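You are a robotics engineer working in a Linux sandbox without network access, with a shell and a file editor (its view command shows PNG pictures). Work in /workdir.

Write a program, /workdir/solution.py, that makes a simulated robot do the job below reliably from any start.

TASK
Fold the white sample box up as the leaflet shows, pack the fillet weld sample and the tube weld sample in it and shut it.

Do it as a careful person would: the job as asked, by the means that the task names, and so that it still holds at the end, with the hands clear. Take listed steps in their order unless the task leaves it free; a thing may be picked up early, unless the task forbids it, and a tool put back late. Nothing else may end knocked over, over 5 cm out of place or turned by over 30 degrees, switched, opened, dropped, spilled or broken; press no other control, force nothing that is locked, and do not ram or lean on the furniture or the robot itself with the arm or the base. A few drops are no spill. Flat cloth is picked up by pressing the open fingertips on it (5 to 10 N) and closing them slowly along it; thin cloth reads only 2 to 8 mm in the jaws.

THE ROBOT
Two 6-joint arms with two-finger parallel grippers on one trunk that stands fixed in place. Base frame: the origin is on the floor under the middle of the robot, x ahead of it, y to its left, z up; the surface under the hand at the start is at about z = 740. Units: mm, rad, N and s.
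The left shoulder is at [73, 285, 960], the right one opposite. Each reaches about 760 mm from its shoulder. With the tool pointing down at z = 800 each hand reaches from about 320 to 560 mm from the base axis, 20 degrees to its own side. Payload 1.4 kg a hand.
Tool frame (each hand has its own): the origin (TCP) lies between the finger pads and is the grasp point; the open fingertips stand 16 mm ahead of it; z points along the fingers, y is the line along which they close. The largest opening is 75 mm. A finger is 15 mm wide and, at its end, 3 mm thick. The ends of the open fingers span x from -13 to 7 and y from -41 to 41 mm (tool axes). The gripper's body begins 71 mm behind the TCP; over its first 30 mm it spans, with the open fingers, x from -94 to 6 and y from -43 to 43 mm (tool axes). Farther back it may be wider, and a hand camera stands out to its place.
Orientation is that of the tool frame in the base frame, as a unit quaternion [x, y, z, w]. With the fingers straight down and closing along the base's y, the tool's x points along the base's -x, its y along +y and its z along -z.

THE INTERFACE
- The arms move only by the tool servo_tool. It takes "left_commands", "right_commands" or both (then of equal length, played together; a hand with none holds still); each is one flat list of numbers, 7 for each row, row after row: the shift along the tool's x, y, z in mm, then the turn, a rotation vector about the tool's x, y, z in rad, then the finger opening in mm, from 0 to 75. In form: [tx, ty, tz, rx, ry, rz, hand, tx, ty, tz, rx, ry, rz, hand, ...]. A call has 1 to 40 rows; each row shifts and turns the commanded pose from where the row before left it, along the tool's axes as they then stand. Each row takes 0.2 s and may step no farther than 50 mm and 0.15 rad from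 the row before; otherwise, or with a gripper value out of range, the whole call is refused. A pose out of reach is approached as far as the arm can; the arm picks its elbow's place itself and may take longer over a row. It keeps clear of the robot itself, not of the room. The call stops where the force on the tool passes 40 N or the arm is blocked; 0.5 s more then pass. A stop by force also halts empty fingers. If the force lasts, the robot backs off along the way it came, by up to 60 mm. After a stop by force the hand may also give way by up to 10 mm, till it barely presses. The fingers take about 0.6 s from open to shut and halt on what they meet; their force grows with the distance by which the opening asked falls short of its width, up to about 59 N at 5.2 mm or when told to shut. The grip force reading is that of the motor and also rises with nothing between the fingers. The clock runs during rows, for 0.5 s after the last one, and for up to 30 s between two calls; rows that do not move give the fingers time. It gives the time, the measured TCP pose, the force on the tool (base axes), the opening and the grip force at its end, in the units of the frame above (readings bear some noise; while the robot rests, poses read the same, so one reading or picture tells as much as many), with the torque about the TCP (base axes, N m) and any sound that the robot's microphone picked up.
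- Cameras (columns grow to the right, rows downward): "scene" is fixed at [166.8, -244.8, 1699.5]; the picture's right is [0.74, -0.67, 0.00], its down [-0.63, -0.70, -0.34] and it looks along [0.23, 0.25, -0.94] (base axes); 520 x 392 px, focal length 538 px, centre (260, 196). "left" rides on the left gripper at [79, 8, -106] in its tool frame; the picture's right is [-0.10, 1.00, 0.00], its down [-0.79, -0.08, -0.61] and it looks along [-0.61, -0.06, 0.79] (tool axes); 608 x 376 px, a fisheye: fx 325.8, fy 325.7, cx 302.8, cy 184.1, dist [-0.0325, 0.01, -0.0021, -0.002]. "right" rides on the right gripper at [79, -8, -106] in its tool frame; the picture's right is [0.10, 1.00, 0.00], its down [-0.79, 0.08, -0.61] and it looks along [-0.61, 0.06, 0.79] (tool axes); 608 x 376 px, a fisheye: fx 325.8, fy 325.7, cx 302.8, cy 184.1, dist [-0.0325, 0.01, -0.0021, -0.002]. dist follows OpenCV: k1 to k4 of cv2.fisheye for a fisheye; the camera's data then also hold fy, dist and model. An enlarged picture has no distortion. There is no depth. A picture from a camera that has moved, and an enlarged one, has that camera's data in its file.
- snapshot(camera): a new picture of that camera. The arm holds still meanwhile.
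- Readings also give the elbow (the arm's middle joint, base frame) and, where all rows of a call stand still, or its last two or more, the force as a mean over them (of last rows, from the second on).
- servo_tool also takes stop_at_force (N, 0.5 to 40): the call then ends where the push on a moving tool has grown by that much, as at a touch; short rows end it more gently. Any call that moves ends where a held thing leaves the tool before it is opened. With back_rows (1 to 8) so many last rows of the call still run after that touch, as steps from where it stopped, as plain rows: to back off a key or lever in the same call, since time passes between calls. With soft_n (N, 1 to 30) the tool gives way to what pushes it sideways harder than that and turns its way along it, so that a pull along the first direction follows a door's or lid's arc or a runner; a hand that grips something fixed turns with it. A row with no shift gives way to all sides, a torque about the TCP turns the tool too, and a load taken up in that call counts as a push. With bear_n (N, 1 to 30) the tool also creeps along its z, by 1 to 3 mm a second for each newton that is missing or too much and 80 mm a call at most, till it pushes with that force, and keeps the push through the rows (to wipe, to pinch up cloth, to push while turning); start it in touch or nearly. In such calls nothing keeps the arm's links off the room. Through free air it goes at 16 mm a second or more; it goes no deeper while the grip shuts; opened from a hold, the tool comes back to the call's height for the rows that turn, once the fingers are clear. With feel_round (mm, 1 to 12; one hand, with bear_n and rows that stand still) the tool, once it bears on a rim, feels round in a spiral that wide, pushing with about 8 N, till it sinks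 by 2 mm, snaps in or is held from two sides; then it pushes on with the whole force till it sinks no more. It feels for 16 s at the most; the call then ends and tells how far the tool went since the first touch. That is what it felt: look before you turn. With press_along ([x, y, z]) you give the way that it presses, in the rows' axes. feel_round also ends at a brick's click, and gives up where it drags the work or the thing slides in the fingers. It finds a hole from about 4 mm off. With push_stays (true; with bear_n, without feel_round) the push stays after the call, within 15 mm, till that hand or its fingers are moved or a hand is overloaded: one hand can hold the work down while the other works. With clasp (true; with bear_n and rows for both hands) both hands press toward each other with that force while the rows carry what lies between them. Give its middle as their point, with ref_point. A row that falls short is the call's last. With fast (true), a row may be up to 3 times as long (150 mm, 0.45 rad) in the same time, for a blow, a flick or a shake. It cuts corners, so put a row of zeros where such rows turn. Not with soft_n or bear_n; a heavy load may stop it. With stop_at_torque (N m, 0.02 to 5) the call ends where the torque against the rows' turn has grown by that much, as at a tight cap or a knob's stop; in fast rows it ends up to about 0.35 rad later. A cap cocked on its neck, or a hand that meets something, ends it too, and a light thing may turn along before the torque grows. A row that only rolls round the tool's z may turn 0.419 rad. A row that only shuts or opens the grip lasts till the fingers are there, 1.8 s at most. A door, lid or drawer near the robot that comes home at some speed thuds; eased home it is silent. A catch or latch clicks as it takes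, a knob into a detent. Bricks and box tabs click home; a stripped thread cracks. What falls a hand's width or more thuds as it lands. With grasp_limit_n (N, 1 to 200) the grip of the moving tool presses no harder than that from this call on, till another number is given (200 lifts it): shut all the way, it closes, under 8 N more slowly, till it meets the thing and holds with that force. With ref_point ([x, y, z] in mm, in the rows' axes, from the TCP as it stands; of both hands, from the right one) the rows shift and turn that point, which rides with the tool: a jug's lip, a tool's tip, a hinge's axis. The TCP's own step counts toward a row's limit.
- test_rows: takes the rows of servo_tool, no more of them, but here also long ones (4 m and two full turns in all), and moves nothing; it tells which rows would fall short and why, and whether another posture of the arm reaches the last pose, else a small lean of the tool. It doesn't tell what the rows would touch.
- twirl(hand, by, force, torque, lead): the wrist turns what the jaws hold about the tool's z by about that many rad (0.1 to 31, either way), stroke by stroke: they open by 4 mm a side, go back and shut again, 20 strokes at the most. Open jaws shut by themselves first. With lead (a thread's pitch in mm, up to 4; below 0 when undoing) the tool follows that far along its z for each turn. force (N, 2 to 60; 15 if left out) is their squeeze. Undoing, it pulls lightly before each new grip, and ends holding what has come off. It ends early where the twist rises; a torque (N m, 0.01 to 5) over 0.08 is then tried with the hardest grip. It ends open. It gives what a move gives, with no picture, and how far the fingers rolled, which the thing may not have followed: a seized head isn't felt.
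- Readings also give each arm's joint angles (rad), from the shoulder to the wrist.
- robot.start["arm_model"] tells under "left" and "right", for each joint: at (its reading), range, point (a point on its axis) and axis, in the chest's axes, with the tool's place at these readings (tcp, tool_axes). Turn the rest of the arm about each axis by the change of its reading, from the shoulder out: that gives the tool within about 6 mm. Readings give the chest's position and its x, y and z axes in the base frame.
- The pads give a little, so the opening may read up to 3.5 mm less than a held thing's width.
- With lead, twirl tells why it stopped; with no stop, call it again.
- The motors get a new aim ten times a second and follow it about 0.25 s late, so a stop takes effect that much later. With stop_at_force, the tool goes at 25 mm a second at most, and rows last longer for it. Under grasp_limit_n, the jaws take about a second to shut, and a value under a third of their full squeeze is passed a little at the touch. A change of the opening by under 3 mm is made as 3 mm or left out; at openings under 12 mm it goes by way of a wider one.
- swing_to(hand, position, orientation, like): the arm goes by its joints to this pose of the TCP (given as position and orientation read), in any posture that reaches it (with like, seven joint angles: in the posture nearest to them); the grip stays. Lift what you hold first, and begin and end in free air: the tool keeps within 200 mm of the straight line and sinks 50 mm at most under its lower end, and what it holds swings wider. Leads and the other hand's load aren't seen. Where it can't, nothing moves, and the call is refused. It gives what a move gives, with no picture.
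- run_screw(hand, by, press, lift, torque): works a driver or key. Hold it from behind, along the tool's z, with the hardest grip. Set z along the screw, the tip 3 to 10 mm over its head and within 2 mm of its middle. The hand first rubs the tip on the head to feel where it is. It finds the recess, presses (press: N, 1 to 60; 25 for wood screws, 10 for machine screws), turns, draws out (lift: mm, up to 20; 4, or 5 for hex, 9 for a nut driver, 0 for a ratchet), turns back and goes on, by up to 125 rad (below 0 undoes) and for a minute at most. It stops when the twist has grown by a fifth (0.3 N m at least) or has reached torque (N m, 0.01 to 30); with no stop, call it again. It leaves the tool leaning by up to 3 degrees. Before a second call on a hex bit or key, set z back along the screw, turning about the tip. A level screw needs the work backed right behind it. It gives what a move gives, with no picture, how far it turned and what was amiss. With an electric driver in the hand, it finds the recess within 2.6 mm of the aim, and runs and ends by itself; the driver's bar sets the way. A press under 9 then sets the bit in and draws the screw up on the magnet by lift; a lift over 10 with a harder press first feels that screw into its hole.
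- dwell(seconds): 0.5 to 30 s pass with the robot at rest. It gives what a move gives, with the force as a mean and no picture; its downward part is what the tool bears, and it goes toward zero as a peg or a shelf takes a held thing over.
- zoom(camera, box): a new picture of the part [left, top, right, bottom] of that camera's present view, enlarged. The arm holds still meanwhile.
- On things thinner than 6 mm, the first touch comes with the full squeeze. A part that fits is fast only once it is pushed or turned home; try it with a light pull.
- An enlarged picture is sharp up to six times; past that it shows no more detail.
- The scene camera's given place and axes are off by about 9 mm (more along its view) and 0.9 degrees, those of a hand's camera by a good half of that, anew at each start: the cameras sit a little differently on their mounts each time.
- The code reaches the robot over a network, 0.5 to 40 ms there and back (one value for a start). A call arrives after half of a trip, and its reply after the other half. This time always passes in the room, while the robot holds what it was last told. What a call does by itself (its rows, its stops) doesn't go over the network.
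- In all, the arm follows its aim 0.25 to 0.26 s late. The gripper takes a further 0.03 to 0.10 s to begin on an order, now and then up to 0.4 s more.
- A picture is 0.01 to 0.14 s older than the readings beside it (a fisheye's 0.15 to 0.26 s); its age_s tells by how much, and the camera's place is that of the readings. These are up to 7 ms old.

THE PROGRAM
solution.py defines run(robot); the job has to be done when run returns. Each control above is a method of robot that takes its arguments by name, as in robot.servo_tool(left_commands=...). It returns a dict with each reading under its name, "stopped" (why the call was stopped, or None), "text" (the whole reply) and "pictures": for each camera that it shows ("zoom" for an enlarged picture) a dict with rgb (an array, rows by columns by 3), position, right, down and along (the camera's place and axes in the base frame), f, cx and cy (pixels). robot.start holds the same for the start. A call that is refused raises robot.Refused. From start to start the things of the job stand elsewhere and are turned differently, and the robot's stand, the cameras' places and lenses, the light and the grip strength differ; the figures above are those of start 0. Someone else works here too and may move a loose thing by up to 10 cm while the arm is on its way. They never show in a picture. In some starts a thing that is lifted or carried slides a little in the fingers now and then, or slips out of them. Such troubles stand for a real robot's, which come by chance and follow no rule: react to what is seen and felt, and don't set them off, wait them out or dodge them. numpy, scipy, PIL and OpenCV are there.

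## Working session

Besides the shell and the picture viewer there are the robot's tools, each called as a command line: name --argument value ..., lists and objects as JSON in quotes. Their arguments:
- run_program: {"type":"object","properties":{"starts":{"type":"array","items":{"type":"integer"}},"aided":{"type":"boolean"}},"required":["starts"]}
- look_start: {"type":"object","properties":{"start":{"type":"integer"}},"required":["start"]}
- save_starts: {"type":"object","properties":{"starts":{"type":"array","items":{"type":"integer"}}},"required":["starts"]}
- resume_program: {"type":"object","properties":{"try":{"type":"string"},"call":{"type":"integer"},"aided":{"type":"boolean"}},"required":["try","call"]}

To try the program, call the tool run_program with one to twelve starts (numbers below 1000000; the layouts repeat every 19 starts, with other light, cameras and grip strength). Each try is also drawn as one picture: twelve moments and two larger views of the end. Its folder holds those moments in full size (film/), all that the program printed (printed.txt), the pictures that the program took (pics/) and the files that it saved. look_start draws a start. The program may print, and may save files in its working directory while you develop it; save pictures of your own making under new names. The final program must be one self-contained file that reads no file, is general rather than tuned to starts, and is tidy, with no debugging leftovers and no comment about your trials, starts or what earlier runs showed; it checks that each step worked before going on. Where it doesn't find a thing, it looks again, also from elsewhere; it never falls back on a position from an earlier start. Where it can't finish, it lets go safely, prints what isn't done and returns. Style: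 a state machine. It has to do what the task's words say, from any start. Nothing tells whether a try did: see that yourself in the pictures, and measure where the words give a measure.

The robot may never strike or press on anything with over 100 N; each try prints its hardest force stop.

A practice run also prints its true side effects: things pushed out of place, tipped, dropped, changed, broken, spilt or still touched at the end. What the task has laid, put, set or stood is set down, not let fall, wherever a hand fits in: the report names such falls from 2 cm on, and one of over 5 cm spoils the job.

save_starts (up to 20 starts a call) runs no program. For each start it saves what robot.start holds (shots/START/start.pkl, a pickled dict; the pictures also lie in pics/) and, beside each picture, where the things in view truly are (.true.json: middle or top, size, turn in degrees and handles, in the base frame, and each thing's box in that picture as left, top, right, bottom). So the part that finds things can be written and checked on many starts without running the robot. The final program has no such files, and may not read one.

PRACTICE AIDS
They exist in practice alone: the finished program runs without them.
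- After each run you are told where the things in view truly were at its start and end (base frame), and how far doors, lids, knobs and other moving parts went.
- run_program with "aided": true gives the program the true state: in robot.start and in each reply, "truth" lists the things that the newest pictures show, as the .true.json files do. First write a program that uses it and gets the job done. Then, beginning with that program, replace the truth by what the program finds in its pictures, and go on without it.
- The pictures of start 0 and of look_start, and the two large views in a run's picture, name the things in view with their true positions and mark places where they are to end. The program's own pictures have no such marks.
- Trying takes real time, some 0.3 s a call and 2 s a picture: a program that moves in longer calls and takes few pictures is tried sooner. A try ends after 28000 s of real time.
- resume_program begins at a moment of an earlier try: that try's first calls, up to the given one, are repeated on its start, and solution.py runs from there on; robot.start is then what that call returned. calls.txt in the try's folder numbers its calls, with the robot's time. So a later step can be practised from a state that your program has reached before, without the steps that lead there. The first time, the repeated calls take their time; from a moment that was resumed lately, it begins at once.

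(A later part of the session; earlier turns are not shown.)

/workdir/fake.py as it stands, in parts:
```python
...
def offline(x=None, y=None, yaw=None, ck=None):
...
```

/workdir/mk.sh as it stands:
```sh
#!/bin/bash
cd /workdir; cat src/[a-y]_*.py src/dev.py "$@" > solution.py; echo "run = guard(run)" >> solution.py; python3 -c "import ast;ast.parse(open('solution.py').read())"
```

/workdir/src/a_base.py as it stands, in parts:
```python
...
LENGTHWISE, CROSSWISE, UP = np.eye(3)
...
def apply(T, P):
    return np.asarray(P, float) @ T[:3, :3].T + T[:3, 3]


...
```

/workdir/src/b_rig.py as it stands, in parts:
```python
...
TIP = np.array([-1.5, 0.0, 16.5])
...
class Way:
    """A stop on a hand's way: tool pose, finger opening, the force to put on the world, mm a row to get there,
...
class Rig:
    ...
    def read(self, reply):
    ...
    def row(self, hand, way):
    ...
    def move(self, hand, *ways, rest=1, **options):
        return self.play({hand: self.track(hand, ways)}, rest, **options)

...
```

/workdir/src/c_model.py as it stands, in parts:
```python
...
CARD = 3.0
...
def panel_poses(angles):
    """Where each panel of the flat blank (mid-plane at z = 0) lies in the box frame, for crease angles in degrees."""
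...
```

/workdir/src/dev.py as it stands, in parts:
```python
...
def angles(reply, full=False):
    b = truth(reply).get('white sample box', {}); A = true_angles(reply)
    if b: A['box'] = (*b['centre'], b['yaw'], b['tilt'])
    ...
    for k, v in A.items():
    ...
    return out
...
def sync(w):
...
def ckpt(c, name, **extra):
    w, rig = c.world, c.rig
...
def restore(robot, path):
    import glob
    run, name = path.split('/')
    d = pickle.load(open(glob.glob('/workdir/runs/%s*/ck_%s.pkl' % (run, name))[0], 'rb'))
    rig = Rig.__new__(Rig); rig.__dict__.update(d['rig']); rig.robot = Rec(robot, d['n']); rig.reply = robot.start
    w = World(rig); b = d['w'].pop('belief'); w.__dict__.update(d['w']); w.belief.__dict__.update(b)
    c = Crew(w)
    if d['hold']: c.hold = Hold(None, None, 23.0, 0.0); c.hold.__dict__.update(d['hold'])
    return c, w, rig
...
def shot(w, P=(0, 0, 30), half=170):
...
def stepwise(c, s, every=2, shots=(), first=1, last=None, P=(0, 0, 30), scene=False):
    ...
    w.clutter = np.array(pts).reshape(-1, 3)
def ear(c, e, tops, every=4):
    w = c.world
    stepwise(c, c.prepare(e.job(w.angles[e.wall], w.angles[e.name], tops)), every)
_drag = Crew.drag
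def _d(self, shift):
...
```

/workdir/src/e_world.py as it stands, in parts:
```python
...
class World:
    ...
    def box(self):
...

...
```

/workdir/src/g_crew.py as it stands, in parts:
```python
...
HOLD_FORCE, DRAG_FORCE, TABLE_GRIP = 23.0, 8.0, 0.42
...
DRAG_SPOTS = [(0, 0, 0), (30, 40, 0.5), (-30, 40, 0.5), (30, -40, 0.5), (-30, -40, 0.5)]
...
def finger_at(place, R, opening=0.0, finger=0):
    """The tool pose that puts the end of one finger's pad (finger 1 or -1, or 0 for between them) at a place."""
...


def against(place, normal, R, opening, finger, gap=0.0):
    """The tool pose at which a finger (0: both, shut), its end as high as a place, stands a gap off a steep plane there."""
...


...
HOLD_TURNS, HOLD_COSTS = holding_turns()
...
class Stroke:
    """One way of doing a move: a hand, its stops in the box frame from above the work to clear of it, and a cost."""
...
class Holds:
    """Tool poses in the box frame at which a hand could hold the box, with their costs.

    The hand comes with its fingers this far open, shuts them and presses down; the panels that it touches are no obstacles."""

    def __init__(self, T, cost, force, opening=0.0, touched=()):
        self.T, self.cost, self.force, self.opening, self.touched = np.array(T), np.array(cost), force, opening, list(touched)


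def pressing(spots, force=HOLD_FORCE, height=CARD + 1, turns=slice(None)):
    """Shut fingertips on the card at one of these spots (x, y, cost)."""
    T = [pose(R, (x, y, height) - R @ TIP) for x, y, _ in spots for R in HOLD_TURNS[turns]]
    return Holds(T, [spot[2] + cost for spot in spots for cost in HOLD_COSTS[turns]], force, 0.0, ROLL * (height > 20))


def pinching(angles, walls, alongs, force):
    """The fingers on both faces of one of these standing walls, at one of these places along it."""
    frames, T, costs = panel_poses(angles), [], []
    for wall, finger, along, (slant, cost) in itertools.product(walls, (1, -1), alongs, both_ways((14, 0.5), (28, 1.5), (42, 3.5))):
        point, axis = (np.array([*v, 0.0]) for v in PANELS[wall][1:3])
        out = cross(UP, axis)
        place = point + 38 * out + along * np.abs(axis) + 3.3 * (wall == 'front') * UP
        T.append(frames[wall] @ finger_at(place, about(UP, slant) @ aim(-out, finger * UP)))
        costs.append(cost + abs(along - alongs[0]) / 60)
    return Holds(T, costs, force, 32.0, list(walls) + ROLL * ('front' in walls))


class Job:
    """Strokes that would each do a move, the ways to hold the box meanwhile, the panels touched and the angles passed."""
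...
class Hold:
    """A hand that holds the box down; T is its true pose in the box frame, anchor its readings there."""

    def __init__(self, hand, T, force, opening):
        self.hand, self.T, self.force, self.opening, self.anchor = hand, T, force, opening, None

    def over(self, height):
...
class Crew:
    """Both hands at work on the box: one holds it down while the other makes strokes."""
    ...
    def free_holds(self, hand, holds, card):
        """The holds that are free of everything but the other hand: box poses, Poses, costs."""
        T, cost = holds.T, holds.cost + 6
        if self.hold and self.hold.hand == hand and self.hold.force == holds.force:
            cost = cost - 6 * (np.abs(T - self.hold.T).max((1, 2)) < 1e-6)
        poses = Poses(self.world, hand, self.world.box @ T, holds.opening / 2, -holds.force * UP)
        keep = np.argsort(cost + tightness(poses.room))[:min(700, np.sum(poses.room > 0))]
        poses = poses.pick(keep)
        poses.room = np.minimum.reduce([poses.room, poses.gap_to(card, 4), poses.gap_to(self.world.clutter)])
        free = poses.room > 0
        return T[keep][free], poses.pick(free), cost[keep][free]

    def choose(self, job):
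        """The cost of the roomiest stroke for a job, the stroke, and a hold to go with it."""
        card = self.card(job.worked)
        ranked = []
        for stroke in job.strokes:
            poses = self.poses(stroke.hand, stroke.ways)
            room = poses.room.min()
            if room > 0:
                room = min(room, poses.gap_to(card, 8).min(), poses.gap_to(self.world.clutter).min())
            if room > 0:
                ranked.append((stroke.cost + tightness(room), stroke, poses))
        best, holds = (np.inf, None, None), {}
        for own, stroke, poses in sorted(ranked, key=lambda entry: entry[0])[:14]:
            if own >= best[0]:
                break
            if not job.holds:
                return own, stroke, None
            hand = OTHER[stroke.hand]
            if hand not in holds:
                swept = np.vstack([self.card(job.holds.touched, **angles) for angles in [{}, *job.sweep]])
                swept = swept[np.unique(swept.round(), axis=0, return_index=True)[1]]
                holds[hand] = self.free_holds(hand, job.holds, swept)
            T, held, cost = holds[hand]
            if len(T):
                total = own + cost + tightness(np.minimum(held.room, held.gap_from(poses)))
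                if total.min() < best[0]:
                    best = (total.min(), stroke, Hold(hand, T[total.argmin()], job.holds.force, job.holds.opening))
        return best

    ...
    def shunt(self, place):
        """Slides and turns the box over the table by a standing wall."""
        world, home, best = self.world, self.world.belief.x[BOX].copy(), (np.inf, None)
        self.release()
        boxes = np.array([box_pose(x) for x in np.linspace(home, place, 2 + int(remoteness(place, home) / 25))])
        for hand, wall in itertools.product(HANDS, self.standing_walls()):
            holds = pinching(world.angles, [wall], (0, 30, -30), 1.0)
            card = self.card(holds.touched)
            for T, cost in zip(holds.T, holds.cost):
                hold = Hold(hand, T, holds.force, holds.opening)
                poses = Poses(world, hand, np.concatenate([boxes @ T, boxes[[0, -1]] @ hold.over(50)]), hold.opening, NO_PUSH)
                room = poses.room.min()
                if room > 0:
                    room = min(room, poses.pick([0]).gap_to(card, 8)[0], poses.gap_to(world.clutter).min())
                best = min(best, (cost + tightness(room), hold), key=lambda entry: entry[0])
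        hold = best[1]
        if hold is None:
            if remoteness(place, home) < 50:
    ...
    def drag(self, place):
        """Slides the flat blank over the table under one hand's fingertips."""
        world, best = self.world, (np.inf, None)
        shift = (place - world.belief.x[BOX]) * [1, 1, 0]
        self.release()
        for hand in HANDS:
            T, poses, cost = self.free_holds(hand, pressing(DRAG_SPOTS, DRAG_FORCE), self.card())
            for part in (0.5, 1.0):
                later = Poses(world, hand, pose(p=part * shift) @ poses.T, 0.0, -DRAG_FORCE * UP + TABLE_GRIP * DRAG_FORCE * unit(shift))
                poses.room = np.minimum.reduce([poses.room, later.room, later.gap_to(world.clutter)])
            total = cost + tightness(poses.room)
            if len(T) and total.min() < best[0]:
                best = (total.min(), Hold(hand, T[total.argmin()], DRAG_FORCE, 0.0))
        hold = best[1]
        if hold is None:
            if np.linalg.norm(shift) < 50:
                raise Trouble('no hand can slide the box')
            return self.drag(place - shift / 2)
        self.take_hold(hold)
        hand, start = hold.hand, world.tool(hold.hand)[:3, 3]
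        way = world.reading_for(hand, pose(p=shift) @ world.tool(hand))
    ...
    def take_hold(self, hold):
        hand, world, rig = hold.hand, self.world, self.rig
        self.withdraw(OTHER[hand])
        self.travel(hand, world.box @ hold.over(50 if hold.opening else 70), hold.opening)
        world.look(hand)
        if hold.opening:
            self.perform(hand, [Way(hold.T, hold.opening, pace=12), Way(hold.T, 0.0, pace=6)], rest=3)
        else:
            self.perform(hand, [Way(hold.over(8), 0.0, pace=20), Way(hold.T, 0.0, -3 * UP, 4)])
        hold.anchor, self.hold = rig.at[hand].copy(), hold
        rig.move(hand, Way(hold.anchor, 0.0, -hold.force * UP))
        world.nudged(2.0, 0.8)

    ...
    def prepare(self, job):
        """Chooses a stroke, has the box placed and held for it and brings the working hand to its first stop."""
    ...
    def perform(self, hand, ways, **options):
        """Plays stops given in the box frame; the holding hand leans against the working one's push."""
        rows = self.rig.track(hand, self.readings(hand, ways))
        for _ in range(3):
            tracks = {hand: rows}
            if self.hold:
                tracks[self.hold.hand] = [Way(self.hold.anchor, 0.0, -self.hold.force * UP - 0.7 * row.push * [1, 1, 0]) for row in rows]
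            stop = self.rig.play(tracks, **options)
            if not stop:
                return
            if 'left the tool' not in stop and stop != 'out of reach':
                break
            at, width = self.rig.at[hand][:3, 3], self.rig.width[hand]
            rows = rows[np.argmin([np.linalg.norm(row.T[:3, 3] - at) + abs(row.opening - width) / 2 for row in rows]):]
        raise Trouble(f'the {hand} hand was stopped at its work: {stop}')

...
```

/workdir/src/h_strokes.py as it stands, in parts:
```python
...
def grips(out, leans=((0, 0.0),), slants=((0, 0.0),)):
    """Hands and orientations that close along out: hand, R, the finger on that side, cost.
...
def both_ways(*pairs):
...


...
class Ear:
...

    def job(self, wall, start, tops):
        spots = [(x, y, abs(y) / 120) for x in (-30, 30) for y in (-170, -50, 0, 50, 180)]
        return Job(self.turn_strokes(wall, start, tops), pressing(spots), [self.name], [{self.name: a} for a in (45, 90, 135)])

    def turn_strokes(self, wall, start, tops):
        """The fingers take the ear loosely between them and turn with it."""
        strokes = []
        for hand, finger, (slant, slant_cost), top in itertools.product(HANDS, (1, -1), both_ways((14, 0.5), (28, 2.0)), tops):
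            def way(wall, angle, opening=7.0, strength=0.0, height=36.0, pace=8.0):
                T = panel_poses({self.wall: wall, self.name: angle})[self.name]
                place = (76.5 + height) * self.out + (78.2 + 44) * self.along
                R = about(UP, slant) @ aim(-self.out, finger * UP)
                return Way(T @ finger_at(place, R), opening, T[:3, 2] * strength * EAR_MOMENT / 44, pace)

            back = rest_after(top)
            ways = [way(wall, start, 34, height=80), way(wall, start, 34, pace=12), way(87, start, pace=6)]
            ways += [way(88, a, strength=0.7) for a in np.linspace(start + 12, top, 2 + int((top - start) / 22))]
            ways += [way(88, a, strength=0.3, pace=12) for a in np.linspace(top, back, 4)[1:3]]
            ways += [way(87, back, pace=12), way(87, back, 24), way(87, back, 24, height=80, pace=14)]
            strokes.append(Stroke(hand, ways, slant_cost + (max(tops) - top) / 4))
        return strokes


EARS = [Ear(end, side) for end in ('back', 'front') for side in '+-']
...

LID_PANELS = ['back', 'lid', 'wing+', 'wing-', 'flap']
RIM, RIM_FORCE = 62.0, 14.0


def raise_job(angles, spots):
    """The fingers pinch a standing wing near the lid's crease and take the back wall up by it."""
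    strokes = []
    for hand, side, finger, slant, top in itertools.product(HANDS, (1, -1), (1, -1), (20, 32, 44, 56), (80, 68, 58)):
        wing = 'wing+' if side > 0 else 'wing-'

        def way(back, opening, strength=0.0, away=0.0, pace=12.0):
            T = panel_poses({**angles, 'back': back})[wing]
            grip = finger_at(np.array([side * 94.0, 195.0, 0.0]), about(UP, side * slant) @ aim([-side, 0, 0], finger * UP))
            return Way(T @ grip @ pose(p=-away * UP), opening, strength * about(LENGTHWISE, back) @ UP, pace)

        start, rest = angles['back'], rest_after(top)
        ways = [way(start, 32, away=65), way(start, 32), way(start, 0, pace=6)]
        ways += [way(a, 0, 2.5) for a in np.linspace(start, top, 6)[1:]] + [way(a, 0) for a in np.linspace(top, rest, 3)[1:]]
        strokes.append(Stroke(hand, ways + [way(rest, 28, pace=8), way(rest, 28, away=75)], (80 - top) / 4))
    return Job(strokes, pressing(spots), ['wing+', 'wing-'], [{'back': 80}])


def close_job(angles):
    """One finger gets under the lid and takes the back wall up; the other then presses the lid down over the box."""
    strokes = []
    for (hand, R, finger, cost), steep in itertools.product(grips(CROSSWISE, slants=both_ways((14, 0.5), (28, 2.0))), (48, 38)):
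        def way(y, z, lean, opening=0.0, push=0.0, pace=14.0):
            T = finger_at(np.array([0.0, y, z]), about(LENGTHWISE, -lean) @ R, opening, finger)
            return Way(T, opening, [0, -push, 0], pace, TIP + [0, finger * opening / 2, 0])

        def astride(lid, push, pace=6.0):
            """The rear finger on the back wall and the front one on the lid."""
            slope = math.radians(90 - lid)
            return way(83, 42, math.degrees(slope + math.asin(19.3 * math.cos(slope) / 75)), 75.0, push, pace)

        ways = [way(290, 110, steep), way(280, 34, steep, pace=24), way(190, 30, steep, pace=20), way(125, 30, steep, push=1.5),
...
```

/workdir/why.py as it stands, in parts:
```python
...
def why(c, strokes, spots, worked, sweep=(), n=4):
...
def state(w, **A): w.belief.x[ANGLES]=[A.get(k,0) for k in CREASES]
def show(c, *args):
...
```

View /workdir/tmp/a.png

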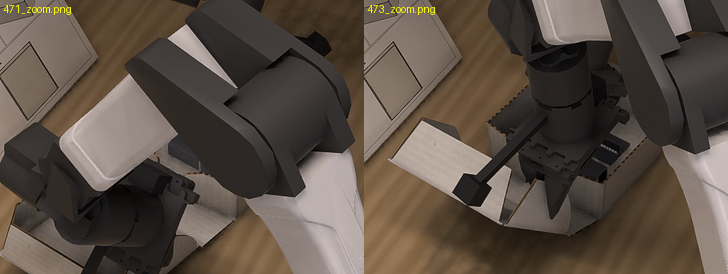

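View /workdir/runs/060_start1/film.png

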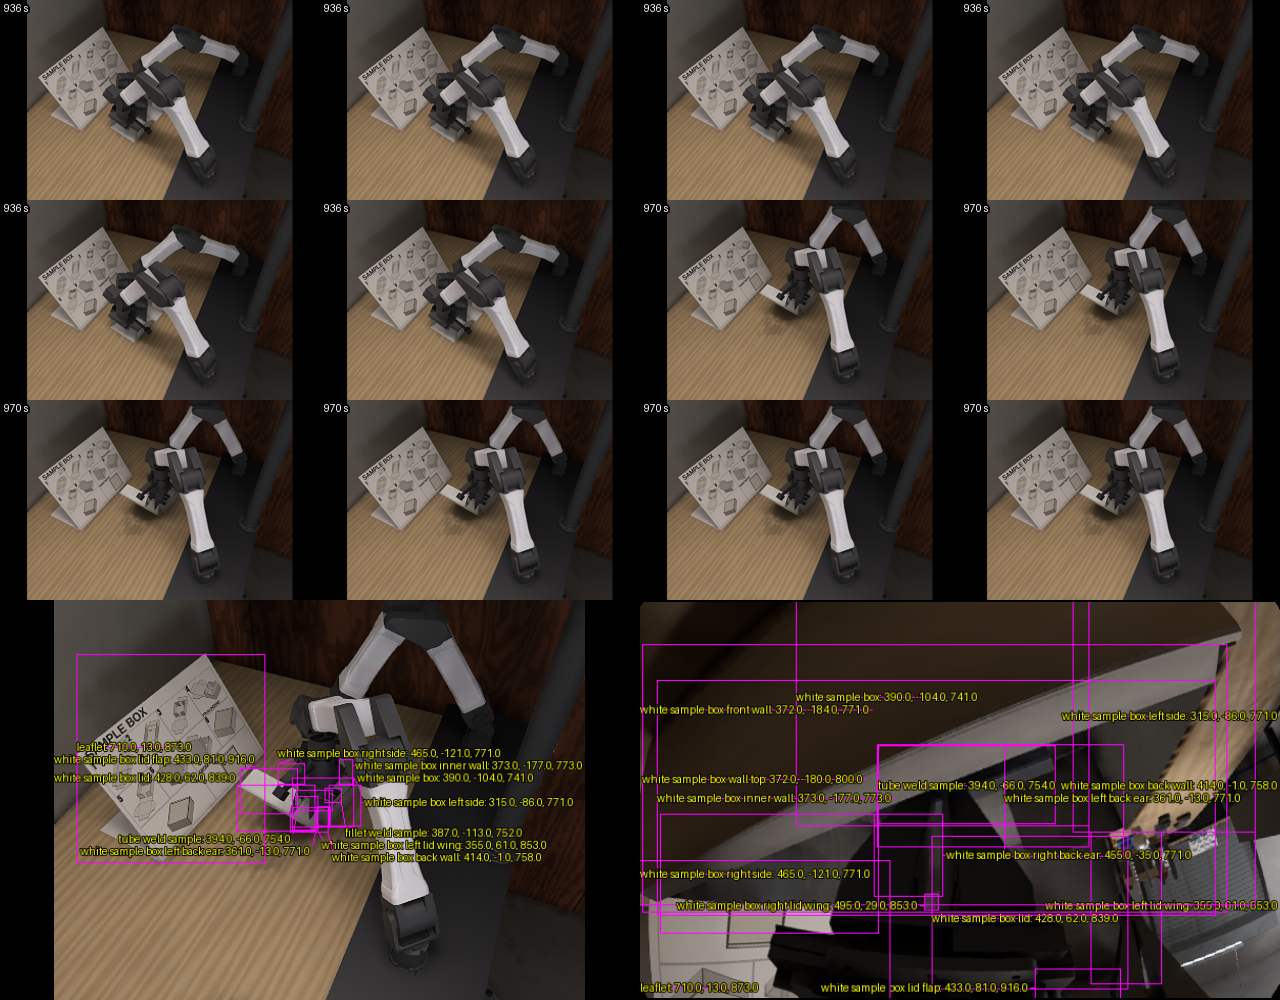

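```bash
cd /workdir
cat exp8.py exp11.py; sed -n 1,40p runs/048_start1/log.txt | cut -c1-220 | grep -v "  look"; grep -v "  look" runs/050_start1/log.txt | cut -c1-200
```

```text
def card_lift(F, A):
    T = panel_poses(A)[F.panels[-1] if F is FRONT else F.crease]
    return apply(T, F.place(0, 0, F.places[0][1]) * [1, 1, 0])[2] - 1.5


def trial(c, F, hand, finger, along, length, rock, force, lean0, yaw0, rise, slant1, every=False, pace=4.0, down=0.0):
    w, rig = c.world, c.rig
    across = cross(F.out, UP); upright = aim(-UP, finger * F.out); opening = 32.0
    def flat(reach, height, inward=0.0, upward=0.0, pace=4.0, yaw=yaw0, lean=lean0, slant=0):
        R = about(UP, -rock * yaw) @ about(across, -lean) @ about(F.out, -rock * slant) @ upright
        place = F.place(along, 0, length + reach, height - CARD / 2) - rock * 4 * R @ upright.T @ across
        return Way(finger_at(place, R, opening, finger), opening, F.turned(0, -inward, upward), pace)
    if c.poses(hand, [flat(0, 8, 4, slant=slant1), flat(0, 8, 4, slant=slant1, yaw=-3, lean=11)]).room.min() < -6: return log('unreachable', along, rock)
    c.perform(hand, [flat(7, 25, pace=12, slant=10)])
    c.perform(hand, [flat(6, 10, pace=15, slant=4), flat(5, 0, 0, -1), flat(0, 0, 2, -0.5), flat(-1, 0, 2.5, -1), flat(-1, 0, 2.5, -2.5), flat(-2, 0, force - .5, -2)])
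    P = lambda: apply(inv(w.box) @ w.tool(hand), TIP + [0, finger * opening / 2, -.5])
    out = ['z0 %.1f' % P()[2]]
    n = 8 if every else pace
    ways = [flat(-2, rise * s, force, -2 * max(0, 1 - 2 * s) - down, slant=slant1 * s) for s in np.arange(1, n + 1) / n]
    for group in ([[x] for x in ways] if every else [ways]) + [[flat(-2, rise, force, -down, slant=slant1, yaw=-3)], [flat(-3, 12, 2.5, 0.7, slant=slant1, yaw=-2, lean=11)]]:
        c.perform(hand, group); A = true_angles(rig.reply); p = P()
        out.append('%.1f/%.1f' % (p[2], card_lift(F, A)))
        if every: log('      ', p, [A.get(k) for k in F.panels])
        if p @ F.out < (F.hinge @ F.out) + length - 11: out.append('OVER'); break
    log('along %d rock %d F %.1f lean %d yaw %d rise %d slant %d pace %d down %.1f:' % (along, rock, force, lean0, yaw0, rise, slant1, pace, down), ' '.join(out))
    c.perform(hand, [flat(-3, 12, slant=slant1, yaw=-2), flat(8, 14, slant=10)])


def run(robot):
    c, w, rig = restore(robot, '027/prefront')
    F = FRONT; hand = 'right'; finger = int(np.sign((inv(w.box) @ w.tool(hand))[:3, 1] @ F.out))
    trial(c, F, hand, finger, -8, 120.5, -1, 4.5, 7, 9, 8, 21, True)
    for along, length in ((-8, 120.5), (-42, 123)):
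        for force, lean0, yaw0, rise, slant1, pace in ((4.5, 7, 9, 8, 21, 4), (3, 7, 9, 8, 21, 4), (3, 7, 9, 5, 21, 8), (4.5, 3, 9, 5, 21, 8), (6, 7, 9, 5, 21, 8), (4.5, 7, 16, 6, 24, 4), (3, 10, 16, 6, 24, 4), (2, 7, 16, 6, 24, 4)):
            trial(c, F, hand, finger, along, length, -1, force, lean0, yaw0, rise, slant1, pace=pace)
    log(angles(rig.reply, True))


def pack_truth(c):
    w, rig = c.world, c.rig
    S = [Sample('fillet weld sample', (80, 40, 18), 3.0, 6.0), Sample('tube weld sample', (90, 20, 20), 20.0, 4.0)]
    def see():
        th = truth(rig.reply)
        for s in S:
            if s.name in th: s.T = on_table(*th[s.name]['centre'][:2], th[s.name]['yaw'], TABLE)
    keep(w, 'scene', 'sc'); see()
    berths = [b for pair in BERTHS for b in pair]
    for s, o in (S, S[::-1]):
        w.clutter = o.points()
        cost, hand, pick, place, berth = plan_carry(c, s, berths, w.clutter); log('plan', s.name, cost, hand, berth)
        c.withdraw(OTHER[hand]); c.travel(hand, hovering(s.T @ pick, 70), s.thickness + 30); keep(w, hand, 'hover'); see()
        log('carried', carry(c, s, hand, pick, place)); keep(w, hand, 'set'); see(); log(truth(rig.reply).get(s.name))
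        berths = [b for pair in BERTHS if berth in pair for b in pair if b != berth]
    w.clutter = np.zeros((0, 3))
def run(robot):
    c, w, rig = restore(robot, '050/end'); sync(w)
    c.perform('right', [Way(pose(p=(-30, 0, 60)) @ inv(w.box) @ w.tool('right'), 50, pace=10)]); seed(w, rig.reply, 2); w.look('right')
    c.withdraw('right')
    pack_truth(c); ckpt(c, 'packed')
    for sg, f in WINGS.items():
        k = 1 if sg == '+' else -1
        s = c.prepare(Job(f.lift_strokes(162), [(-k * x, y, (50 - x) / 30) for x in (20, 50) for y in (150, 190, 230, 280)], f.panels, f.sweep(162)))
        stepwise(c, s, 4); ckpt(c, 'wing' + sg)
    s = c.prepare(Job(TUCK.lift_strokes(162), [(x, y, (y - 150) / 40) for x in (-35, 0, 35) for y in (150, 175, 200)], TUCK.panels, TUCK.sweep(162)))
    stepwise(c, s, 4); ckpt(c, 'flap'); shot(w, (0, 150, 30), 220)
open r tip [ -4.7 -75.5  12.6] w 18 miss [ 4 -2  8] felt [0 0 4] | S+=88 S-=88 be+=78 be-=78 fe+=90 fe-=90 F=90 T=49 I=120 box=330,-8,741,36,0
along r tip [-51.2 -75.   25.1] w 18 miss [ 3 -2 -1] felt [ 0 -1  0] | T=46
slant r tip [-47.9 -77.7  27.2] w 13 miss [ 0  0 -1] felt [0 0 0] | T=52 I=121 box=333,-6,742,37,0
CKPT slant call 274 S+=88 S-=88 be+=78 be-=78 fe+=90 fe-=90 F=90 T=52 I=121
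press 4 r tip [-47.  -77.3  25.4] w 13 miss [-1  0 -3] felt [ 0  0 -5] | T=53 box=334,-6,742,37,0
    z [-21.1  -0.  -53.3]
press 8 r tip [-46.  -77.2  24.2] w 13 miss [-2  0 -6] felt [ -1   0 -10] | I=120
    z [-20.9  -0.  -53.4]
press 14 r tip [-26.6 -76.3  13.1] w 13 miss [-20  -1   2] felt [ -2   0 -14] | T=63 I=112 box=347,3,742,36,0
    z [-16.3  -0.  -54.9]
press 20 r tip [-11.4 -75.8   4.6] w 13 miss [-34  -2  10] felt [ -2   0 -18] | T=70 I=107 box=356,11,742,36,0
    z [-12.8   0.1 -55.9]
press 28 r tip [ -7.3 -75.9   1.8] w 13 miss [-38  -2  13] felt [ -1   0 -24] | box=358,12,742,36,0
    z [-11.7   0.3 -56.1]
off r tip [-28.2 -77.4  14.7] w 13 miss [-18   0   0] felt [-3  0  0] | T=69 I=108 box=348,5,742,36,0
open r tip [-43.2 -76.4  24.4] w 36 miss [-4 -1 -4] felt [-1  0 -1] | F=88 T=53 I=97 box=344,-8,741,37,0
CKPT end call 283 S+=88 S-=88 be+=78 be-=78 fe-=89 F=88 T=53 I=97
press 10 op 14 sq 2 r tip [-49.1 -77.4  25.4] w 13 miss [ 1  0 -2] felt [-5  0 -9] | S+=88 S-=88 be+=78 be-=78 fe+=90 fe-=90 F=90 T=54 I=120 box=333,-6,742,37,0
       90.3 53.6 119.8
press 19 op 14 sq 4 r tip [-49.4 -77.2  23.5] w 13 miss [ 1  0 -2] felt [ -9  -1 -18] | T=68 I=107 box=333,-6,742,36,0
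       89.9 67.6 106.8
press 19 op 9 sq 18 r tip [-49.4 -76.4  22.7] w 9 miss [ 1 -1 -2] felt [-10  -1 -18] | T=74 I=106 box=333,-4,742,35,1
       89.8 74.4 105.8
press 19 op 0 sq 58 r tip [-49.4 -77.   22.7] w 9 miss [ 1  0 -2] felt [-10  -1 -18] | 
       89.8 74.4 105.8
press 25 op 0 sq 59 r tip [-51.1 -76.7  21.8] w 9 miss [ 3 -1 -1] felt [-12  -1 -23] | 
       89.8 74.4 105.8
   !! call 280 servo_tool None :: heard: click, click
press 25 op 13 sq 0 r tip [-51.3 -75.6  20.1] w 13 miss [ 3 -2  1] felt [-12  -1 -22] | S+=89 S-=89 T=90 I=91 box=333,-3,742,35,0
       89.7 89.5 90.9
press 25 op 0 sq 59 r tip [-51.  -75.5  20. ] w 9 miss [ 3 -2  1] felt [-12  -1 -22] | B=-1 box=333,-2,743,35,1
       89.7 90.3 90.3
press 0 op 13 sq 0 r tip [-48.1 -77.6  23.1] w 13 miss [ 0  0 -2] felt [ 0  0 -1] | B=-0 box=334,-4,742,35,0
       89.5 88.9 90.4
open r tip [-49.  -77.7  27.2] w 36 miss [1 0 3] felt [0 0 1] | box=329,3,742,36,0
CKPT end call 283 S+=89 S-=89 be+=78 be-=78 fe+=90 fe-=90 F=90 T=89 I=90
```

```bash
cd /workdir; python3 - <<'E'
s=open('src/g_crew.py').read()
rep=[
('''    The hand comes with its fingers this far open, shuts them and presses down; the panels that it touches are no obstacles."""

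    def __init__(self, T, cost, force, opening=0.0, touched=()):
        self.T, self.cost, self.force, self.opening, self.touched = np.array(T), np.array(cost), force, opening, list(touched)
''','''    The hand comes with its fingers this far open, shuts them and pushes; the panels that it touches are no obstacles."""

    def __init__(self, T, cost, push, opening=0.0, touched=()):
        self.T, self.cost, self.push, self.opening, self.touched = np.array(T), np.array(cost), push, opening, list(touched)
'''),
('def pressing(spots, force=HOLD_FORCE, height','def pressing(spots, push=-HOLD_FORCE * UP, height'),
('for cost in HOLD_COSTS[turns]], force, 0.0,','for cost in HOLD_COSTS[turns]], push, 0.0,'),
('return Holds(T, costs, force, 32.0,','return Holds(T, costs, -force * UP, 32.0,'),
('''    def __init__(self, hand, T, force, opening):
        self.hand, self.T, self.force, self.opening, self.anchor = hand, T, force, opening, None
''','''    def __init__(self, hand, T, push, opening):
        self.hand, self.T, self.push, self.opening, self.anchor = hand, T, push, opening, None
'''),
('self.hold.force == holds.force:','np.array_equal(self.hold.push, holds.push):'),
('holds.opening / 2, -holds.force * UP)','holds.opening / 2, self.world.box[:3, :3] @ holds.push)'),
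('job.holds.force, job.holds.opening','job.holds.push, job.holds.opening'),
('Hold(hand, T, holds.force, holds.opening)','Hold(hand, T, holds.push, holds.opening)'),
('pressing(DRAG_SPOTS, DRAG_FORCE)','pressing(DRAG_SPOTS, -DRAG_FORCE * UP)'),
('Hold(hand, T[total.argmin()], DRAG_FORCE, 0.0)','Hold(hand, T[total.argmin()], -DRAG_FORCE * UP, 0.0)'),
('rig.move(hand, Way(hold.anchor, 0.0, -hold.force * UP))','rig.move(hand, Way(hold.anchor, 0.0, world.box[:3, :3] @ hold.push))'),
('''                tracks[self.hold.hand] = [Way(self.hold.anchor, 0.0, -self.hold.force * UP - 0.7 * row.push * [1, 1, 0]) for row in rows]
''','''                push = self.world.box[:3, :3] @ self.hold.push
                tracks[self.hold.hand] = [Way(self.hold.anchor, 0.0, push - 0.7 * row.push * [1, 1, 0]) for row in rows]
'''),
]
for a,b in rep:
    assert a in s, a
    s=s.replace(a,b)
open('src/g_crew.py','w').write(s)

s=open('src/h_strokes.py').read()
a=s.index('    def job(self, wall, start, tops):'); b=s.index('    def turn_strokes')
s=s[:a]+'''    def job(self, strokes):
        spots = [(x, y, abs(y) / 120) for x in (-30, 30) for y in (-170, -50, 0, 50, 180)]
        return Job(strokes, pressing(spots), [self.name, self.wall], [{self.name: a} for a in (45, 90, 135)])

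'''+s[b:]
s=s.replace('''            strokes.append(Stroke(hand, ways, slant_cost + (max(tops) - top) / 4))
        return strokes
''','''            strokes.append(Stroke(hand, ways, slant_cost + (max(tops) - top) / 12))
        return strokes

    def squash_strokes(self, start):
        """One finger goes round behind the half-turned ear and pinches it flat on its wall, so that it springs back square."""
        strokes = []
        for hand, R, finger, cost in grips(-self.out, slants=both_ways((12, 0.5), (24, 2.0))):
            def way(angle, gap=0.0, force=0.0, rise=0.0, pace=8.0):
                T = panel_poses({self.wall: 90, self.name: angle})[self.name]
                place = apply(T, (76.5 + 33) * self.out + (78.2 + 35) * self.along - CARD / 2 * UP)
                pad = apply(against(place, -T[:3, 2], R, 0.0, finger, gap), TIP)
                opening = 79.5 - pad @ self.out
                push = force * T[:3, 2] * (1 if angle < 90 else np.abs(self.along))
                return Way(finger_at(pad + rise * UP, R, opening, finger), opening, push, pace)

            flat = finger_at(74.5 * self.out + 42 * self.along + 34 * UP, R)
            ways = [way(start, 12, rise=50), way(start, 12, pace=12)]
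            ways += [way(a, force=np.interp(a, (start, 110), (0.5, 2.5))) for a in np.linspace(start, 150, 6)]
            ways += [Way(flat, 6.5, pace=4), Way(flat, 6.5), Way(flat, 6.5)]
            ways += [way(a, gap, pace=10) for a, gap in ((150, 0), (125, 0), (100, 2), (84, 7))] + [way(84, 7, rise=50, pace=14)]
            strokes.append(Stroke(hand, ways, cost))
        return strokes
''')
a=s.index('LID_PANELS =')
s=s[:a]+'''LID_PANELS = ['back', 'lid', 'wing+', 'wing-', 'flap']
RIM = 62.0
RIM_PUSH = np.array([0.0, 3.0, -14.0])


def on_lid(total, reach, above):
    """A point that rides on the lid, which has turned this far in all: first with the back wall, then on its own."""
    T = panel_poses({'back': min(total, 90), 'lid': max(total - 90, 0)})['lid']
    return apply(T, [0, 139.8 + reach, above]), T[:3, :3]


def lid_way(R, total, reach=130.0, above=-4.0, push=(0.0, 1.3), pace=12.0):
    """Shut fingertips at a point of the lid, pushing toward its crease and round it."""
    place, axes = on_lid(total, reach, above)
    return Way(finger_at(place, R), 0.0, axes @ [0, -push[0], push[1]], pace)


def close_job():
    """Shut fingers take the lid's far end up by friction till it stays off the table, get under it and push it over the box."""
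    strokes = []
    for hand, R, finger, cost in grips(CROSSWISE, ((35, 0.0), (25, 0.5), (45, 0.5)), both_ways((14, 0.5), (28, 2.0))):
        ways = [Way(finger_at(np.array([0, 312.0, 75]), R), 0.0), lid_way(R, 0, 168, 9, (0, 0)), lid_way(R, 0, 157, 9, (4, 0), 4)]
        ways += [lid_way(R, a, 157, 9, (4, 1.2), 8) for a in (8, 16, 24, 32)]
        ways += [lid_way(R, 20, 157, 9, (1, 0)), lid_way(R, 10, 170, 9, (0, 0)), lid_way(R, 3, 170, 0, (0, 0)), lid_way(R, 3, 130, 0, (0, 0))]
        ways += [lid_way(R, a) for a in np.linspace(15, 180, 12)]
        strokes.append(Stroke(hand, ways, cost))
    rim = pressing([(x, -78.5, abs(x) / 30) for x in (0, 25, -25)], RIM_PUSH, RIM, HOLD_TURNS[:, 1, 2] > 0.45)
    return Job(strokes, rim, LID_PANELS, [{'back': 90, 'lid': a} for a in (30, 50)])


def tucking(hold, lid, flap, gap=0.0):
    """The stop at which the holding hand's fingertips bear on the outside of the flap."""
    place = apply(panel_poses({'back': 89, 'lid': lid, 'flap': flap})['flap'], [0, 293 + 32, -CARD / 2 - 4 - gap])
    return Way(finger_at(np.array([apply(hold.T, TIP)[0], place[1], max(place[2], RIM + 9)]), hold.T[:3, :3]), 0.0, pace=6)
'''
open('src/h_strokes.py','w').write(s)
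for f in ('src/dev.py','fake.py'):
    s=open(f).read()
    s=s.replace("Hold(None, None, 23.0, 0.0)","Hold(None, None, -23.0 * UP, 0.0)")
    s=s.replace("c.prepare(e.job(w.angles[e.wall], w.angles[e.name], tops))","c.prepare(e.job(e.turn_strokes(w.angles[e.wall], w.angles[e.name], tops)))")
    open(f,'w').write(s)
E
cat > t21.py <<'E'
exec(open('/workdir/why.py').read())
c,w,rig=offline(ck='038/side-'); c.hold=None
print(w.belief.x[:3]*[1,1,57.3])
for place in [None,(380,90,0),(380,-90,0),(380,0,0),(400,0,25)]:
  if place: w.belief.x[:3]=place[0],place[1],math.radians(place[2])
  print(place)
  A={'side+':86,'side-':86}
  for e in EARS:
    state(w,**A); show(c,e.job(e.turn_strokes(86,0,(150,130,110,95))))
    A[e.name]=55; state(w,**A); r=show(c,e.job(e.squash_strokes(55))); A[e.name]=90
for x in e.squash_strokes(55)[0].ways: print(apply(x.T,TIP), round(x.opening), x.push)
c,w,rig=offline(ck='058/flap'); c.hold=None
job=close_job(); why(c,job.strokes,None,job.worked,n=5); r=show(c,job)
E
python3 t21.py
```

```text
[371.3  15.6  37.1]
None
9 l z[ -1   2 -10] x[ 0 10  2] hold [-30. -50.] z[  0   0 -10] x[ 0 10  0] 1.2s
7 l z[  0   0 -10] x[ 0 10  0] hold [ -30. -170.] z[  0   0 -10] x[-5  9  0] 0.5s
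23 l z[  1   0 -10] x[ 0 10  0] hold [-30. -50.] z[  2   3 -10] x[-10   0  -2] 0.4s
13 l z[  0   2 -10] x[ 0 10  2] hold [  30. -170.] z[  0   0 -10] x[5 9 0] 0.8s
inf NONE 0.2s
10 l z[ 0 -4 -9] x[ 0  9 -4] hold [ -30. -170.] z[  2   3 -10] x[ 0 10  3] 0.3s
8 r z[  1   0 -10] x[ 0 10  0] hold [ 30. 180.] z[  0   0 -10] x[-9 -5  0] 1.1s
8 r z[  0   0 -10] x[ 0 10  0] hold [ 30. 180.] z[  0   0 -10] x[5 9 0] 1.1s
(380, 90, 0)
7 l z[ -1   0 -10] x[ 0 10  0] hold [  30. -170.] z[  0   0 -10] x[-5  9  0] 1.7s
7 l z[  0   0 -10] x[ 0 10  0] hold [  30. -170.] z[  0   0 -10] x[-5  9  0] 1.1s
7 l z[  1   0 -10] x[  0 -10   0] hold [  30. -170.] z[  0   0 -10] x[-9  5  0] 1.2s
7 l z[  0   0 -10] x[ 0 10  0] hold [  30. -170.] z[  0   0 -10] x[-9  5  0] 0.9s
10 r z[ -1   2 -10] x[  0 -10  -2] hold [-30. 180.] z[  0   0 -10] x[ 0 10  0] 0.7s
10 r z[ 0  4 -9] x[ 0 -9 -4] hold [-30. 180.] z[  0   0 -10] x[ 0 10  0] 0.7s
12 l z[  1  -2 -10] x[ 0 10 -2] hold [  30. -170.] z[-5  3 -8] x[ 1 10  3] 1.1s
8 r z[  0   0 -10] x[  0 -10   0] hold [-30. 180.] z[  0   0 -10] x[-9 -5  0] 1.0s
(380, -90, 0)
10 l z[ -1  -2 -10] x[ 0 10 -2] hold [-30. -50.] z[  0   3 -10] x[-9  5  2] 1.0s
9 l z[  0  -2 -10] x[ 0 10 -2] hold [-30. -50.] z[  0   3 -10] x[-9  5  2] 0.7s
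10 r z[  1   2 -10] x[  0 -10  -2] hold [ 30. 180.] z[-5 -3 -8] x[  1 -10   3] 0.9s
10 l z[ 0 -4 -9] x[ 0  9 -4] hold [-30. -50.] z[  0   3 -10] x[-10   0   0] 1.0s
11 r z[ -1   0 -10] x[  0 -10   0] hold [ 30. 180.] z[  0   0 -10] x[-5 -9  0] 1.1s
12 r z[  0   0 -10] x[  0 -10   0] hold [ 30. 180.] z[  0   0 -10] x[-5 -9  0] 0.8s
10 r z[  1   0 -10] x[ 0 10  0] hold [-30. 180.] z[  0   0 -10] x[-9 -5  0] 0.9s
12 r z[  0   0 -10] x[  0 -10   0] hold [ 30. 180.] z[  0   0 -10] x[-5 -9  0] 1.0s
(380, 0, 0)
7 l z[ -1   0 -10] x[ 0 10  0] hold [ -30. -170.] z[  0   0 -10] x[-10   0   0] 1.6s
7 l z[  0   0 -10] x[ 0 10  0] hold [ -30. -170.] z[  0   0 -10] x[-10   0   0] 0.6s
12 r z[  1   2 -10] x[  0 -10  -2] hold [ 30. 180.] z[ 0 -5 -8] x[-10   0   0] 0.8s
7 l z[  0   0 -10] x[ 0 10  0] hold [ -30. -170.] z[  0   0 -10] x[-10   0   0] 1.0s
8 r z[ -1   0 -10] x[  0 -10   0] hold [-30. 180.] z[  0   0 -10] x[-9  5  0] 1.4s
8 r z[  0   0 -10] x[  0 -10   0] hold [-30. 180.] z[  0   0 -10] x[-9  5  0] 0.5s
14 l z[  1  -2 -10] x[ 0 10 -2] hold [  30. -170.] z[ 0  5 -8] x[-10   0   0] 1.0s
8 r z[  0   0 -10] x[  0 -10   0] hold [ 30. 180.] z[  0   0 -10] x[-5 -9  0] 0.9s
(400, 0, 25)
9 l z[ -1   2 -10] x[ 0 10  2] hold [-30. -50.] z[  0   0 -10] x[ 0 10  0] 1.7s
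7 l z[  0   0 -10] x[ 0 10  0] hold [ -30. -170.] z[  0   0 -10] x[ 0 10  0] 0.5s
10 r z[  1   2 -10] x[  0 -10  -2] hold [ 30. 180.] z[-3 -5 -8] x[-10   1   3] 1.3s
7 l z[  0   0 -10] x[ 0 10  0] hold [  30. -170.] z[  0   0 -10] x[ 0 10  0] 1.1s
inf NONE 0.2s
11 r z[  0   0 -10] x[ 0 10  0] hold [ 30. 180.] z[  0   0 -10] x[-10   0   0] 0.5s
8 r z[  1   0 -10] x[ 0 10  0] hold [ 30. 180.] z[  0   0 -10] x[-9  5  0] 1.6s
8 r z[  0   0 -10] x[ 0 10  0] hold [ 30. 180.] z[  0   0 -10] x[-9  5  0] 1.2s
[ -72.2 -122.6   83.5] 15 [0. 0. 0.]
[ -72.2 -122.6   33.5] 15 [0. 0. 0.]
[ -68.7 -112.7   33.5] 22 [0.3 0.4 0. ]
[ -63.1 -101.4   33.5] 33 [0.3 1.1 0. ]
[-60.3 -86.3  33.5] 38 [-0.   1.9 -0. ]
[-60.  -73.8  33.5] 39 [-0.   2.3 -0. ]
[-62.2 -61.2  33.5] 35 [-0.   1.9 -0. ]
[-66.8 -50.8  33.5] 25 [-0.   1.2 -0. ]
[-74.5 -42.   33.5] 6 [0. 0. 0.]
[-74.5 -42.   33.5] 6 [0. 0. 0.]
[-74.5 -42.   33.5] 6 [0. 0. 0.]
[-66.8 -50.8  33.5] 25 [-0.  0. -0.]
[-61.2 -65.1  33.5] 37 [-0.  0. -0.]
[-59.7 -83.8  33.5] 40 [-0.  0. -0.]
[ -61.6 -100.4   33.5] 36 [0. 0. 0.]
[ -61.6 -100.4   83.5] 36 [0. 0. 0.]
    l z[ 0 -7 -7] x[-10   0   0] w0 
    l z[ 0 -6 -8] x[-10   0   0] w0 
    l z[ 2 -4 -9] x[-10  -1  -2] w0 
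    l z[ 2 -7 -7] x[-10  -2  -2] w0 
    l z[ 2 -6 -8] x[-10  -1  -2] w0 card 23@22
10 l z[ 0 -7 -7] x[-10   0   0] hold [ 25. -78.] z[-3  5 -8] x[-4  7  5] 0.4s
```

```bash
cd /workdir; python3 - <<'E'
s=open('src/h_strokes.py').read()
s=s.replace('''    def job(self, strokes):
        spots = [(x, y, abs(y) / 120) for x in (-30, 30) for y in (-170, -50, 0, 50, 180)]
        return Job(strokes, pressing(spots), [self.name, self.wall], [{self.name: a} for a in (45, 90, 135)])

    def turn_strokes(self, wall, start, tops):''','''    def job(self, strokes, *touched):
        spots = [(x, y, abs(y) / 120) for x in (-30, 30) for y in (-170, -50, 0, 50, 180)]
        return Job(strokes, pressing(spots), [self.name, *touched], [{self.name: a} for a in (45, 90, 135)])

    def turn_job(self, wall, start, tops=(140, 120, 100)):''')
s=s.replace('''slant_cost + (max(tops) - top) / 12))
        return strokes

    def squash_strokes(self, start):''','''slant_cost + (max(tops) - top) / 12))
        return self.job(strokes)

    def squash_job(self, start):''')
s=s.replace('''[way(84, 7, rise=50, pace=14)]
            strokes.append(Stroke(hand, ways, cost))
        return strokes''','''[way(84, 7, rise=50, pace=14)]
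            strokes.append(Stroke(hand, ways, cost))
        return self.job(strokes, self.wall)''')
open('src/h_strokes.py','w').write(s)
s=open('src/dev.py').read()
a=s.index('def ear(c'); b=s.index('_drag = Crew.drag')
s=s[:a]+s[b:]
open('src/dev.py','w').write(s)
E
cat > exp14.py <<'E'


def run(robot):
    c, w, rig = restore(robot, '038/side-'); sync(w)
    for k, e in enumerate(EARS):
        stepwise(c, c.prepare(e.turn_job(w.angles[e.wall], w.angles[e.name])), 20)
        stepwise(c, c.prepare(e.squash_job(w.angles[e.name])), 2 if k == 0 else 5)
    ckpt(c, 'ears'); shot(w)
E
./mk.sh exp14.py
```

```text
(no output)
```

resume_program --try "038_start1" --call 46 --aided true

```text
start 1: the program ran to its end; ended at 337 s after 79 calls; force stops 0; side effects: sample box inner is still touched; picture: runs/061_start1/film.png
truly, at the start (base frame, mm): white sample box middle [375.0, 14.0, 741.0], turned 35.0 degrees; fillet weld sample middle [452.0, -250.0, 749.0], turned 143.0 degrees; white sample box inside top [374.0, 16.0, 743.0], turned 35.0 degrees; tube weld sample middle [317.0, -239.0, 751.0], turned -115.0 degrees; white sample box left back ear middle [227.0, 41.0, 741.0], turned to 0.0 degrees (shut 90.0, open 0.0); white sample box back wall middle [311.0, 105.0, 741.0], turned to -0.0 degrees (shut 90.0, open 0.0); white sample box left side middle [289.0, -47.0, 741.0], turned to -0.0 degrees (shut 90.0, open 0.0); white sample box left lid wing middle [171.0, 139.0, 741.0], turned to 0.0 degrees (shut 90.0, open 0.0); white sample box lid middle [249.0, 191.0, 741.0], turned to 0.0 degrees (shut 90.0, open 0.0); white sample box right back ear middle [398.0, 163.0, 741.0], turned to 0.0 degrees (shut 90.0, open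 0.0); white sample box left front ear middle [351.0, -134.0, 741.0], turned to -0.0 degrees (shut 90.0, open 0.0); white sample box right side middle [461.0, 76.0, 741.0], turned to -0.0 degrees (shut 90.0, open 0.0); white sample box front wall middle [439.0, -76.0, 741.0], turned to -0.0 degrees (shut 90.0, open 0.0); white sample box right lid wing middle [324.0, 248.0, 741.0], turned to 0.0 degrees (shut 90.0, open 0.0); white sample box wall top middle [458.0, -102.0, 741.0], turned to -0.0 degrees (shut 90.0, open 0.0); white sample box inner wall middle [476.0, -128.0, 741.0], turned to -0.0 degrees (shut 90.0, open 0.0)
truly, at the end (base frame, mm): white sample box middle [398.0, 1.0, 742.0], turned 14.0 degrees; fillet weld sample middle [452.0, -250.0, 749.0], turned 143.0 degrees; white sample box inside top [398.0, 2.0, 743.0], turned 14.0 degrees; tube weld sample middle [317.0, -239.0, 751.0], turned -115.0 degrees; white sample box inner wall middle [442.0, -169.0, 741.0], turned to 0.2 degrees (shut 90.0, open 0.0); white sample box left front ear middle [368.0, -104.0, 773.0], turned to 57.1 degrees (shut 90.0, open 0.0); white sample box wall top middle [434.0, -138.0, 741.0], turned to -0.2 degrees (shut 90.0, open 0.0); white sample box front wall middle [426.0, -106.0, 742.0], turned to 0.0 degrees (shut 90.0, open 0.0); white sample box right front ear middle [465.0, -62.0, 772.0], turned to 92.4 degrees (shut 90.0, open 0.0); white sample box left side middle [321.0, -19.0, 771.0], turned to 83.3 degrees (shut 90.0, open 0.0); white sample box right side middle [474.0, 20.0, 771.0], turned to 86.6 degrees (shut 90.0, open 0.0); white sample box left back ear middle [330.0, 63.0, 774.0], turned to 92.6 degrees (shut 90.0, open 0.0); white sample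 box right back ear middle [427.0, 87.0, 772.0], turned to 94.3 degrees (shut 90.0, open 0.0); white sample box back wall middle [371.0, 108.0, 742.0], turned to -0.1 degrees (shut 90.0, open 0.0); leaflet middle [710.0, 13.0, 873.0], turned -97.0 degrees; white sample box lid middle [344.0, 210.0, 742.0], turned to 0.1 degrees (shut 90.0, open 0.0)
truly, parts that move: white sample box left back ear turns from 90 (shut) to 0 (open) degrees: 0 at the start, -46.4 to 172 on the way, 92.6 at the end; white sample box back wall turns from 90 (shut) to 0 (open) degrees: -0 at the start, -1.1 to 0.3 on the way, -0.1 at the end; white sample box left side turns from 90 (shut) to 0 (open) degrees: -0 at the start, -0 to 152.1 on the way, 83.3 at the end; white sample box left lid wing turns from 90 (shut) to 0 (open) degrees: 0 at the start, 0 to 0.1 on the way, 0.1 at the end; white sample box lid turns from 90 (shut) to 0 (open) degrees: 0 at the start, -0.1 to 0.5 on the way, 0.1 at the end; white sample box right back ear turns from 90 (shut) to 0 (open) degrees: 0 at the start, -64 to 172 on the way, 94.3 at the end; white sample box left front ear turns from 90 (shut) to 0 (open) degrees: -0 at the start, -42.7 to 57.9 on the way, 57.1 at the end; white sample box right side turns from 90 (shut) to 0 (open) degrees: -0 at the start, -0 to 158 on the way, 86.6 at the end
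```

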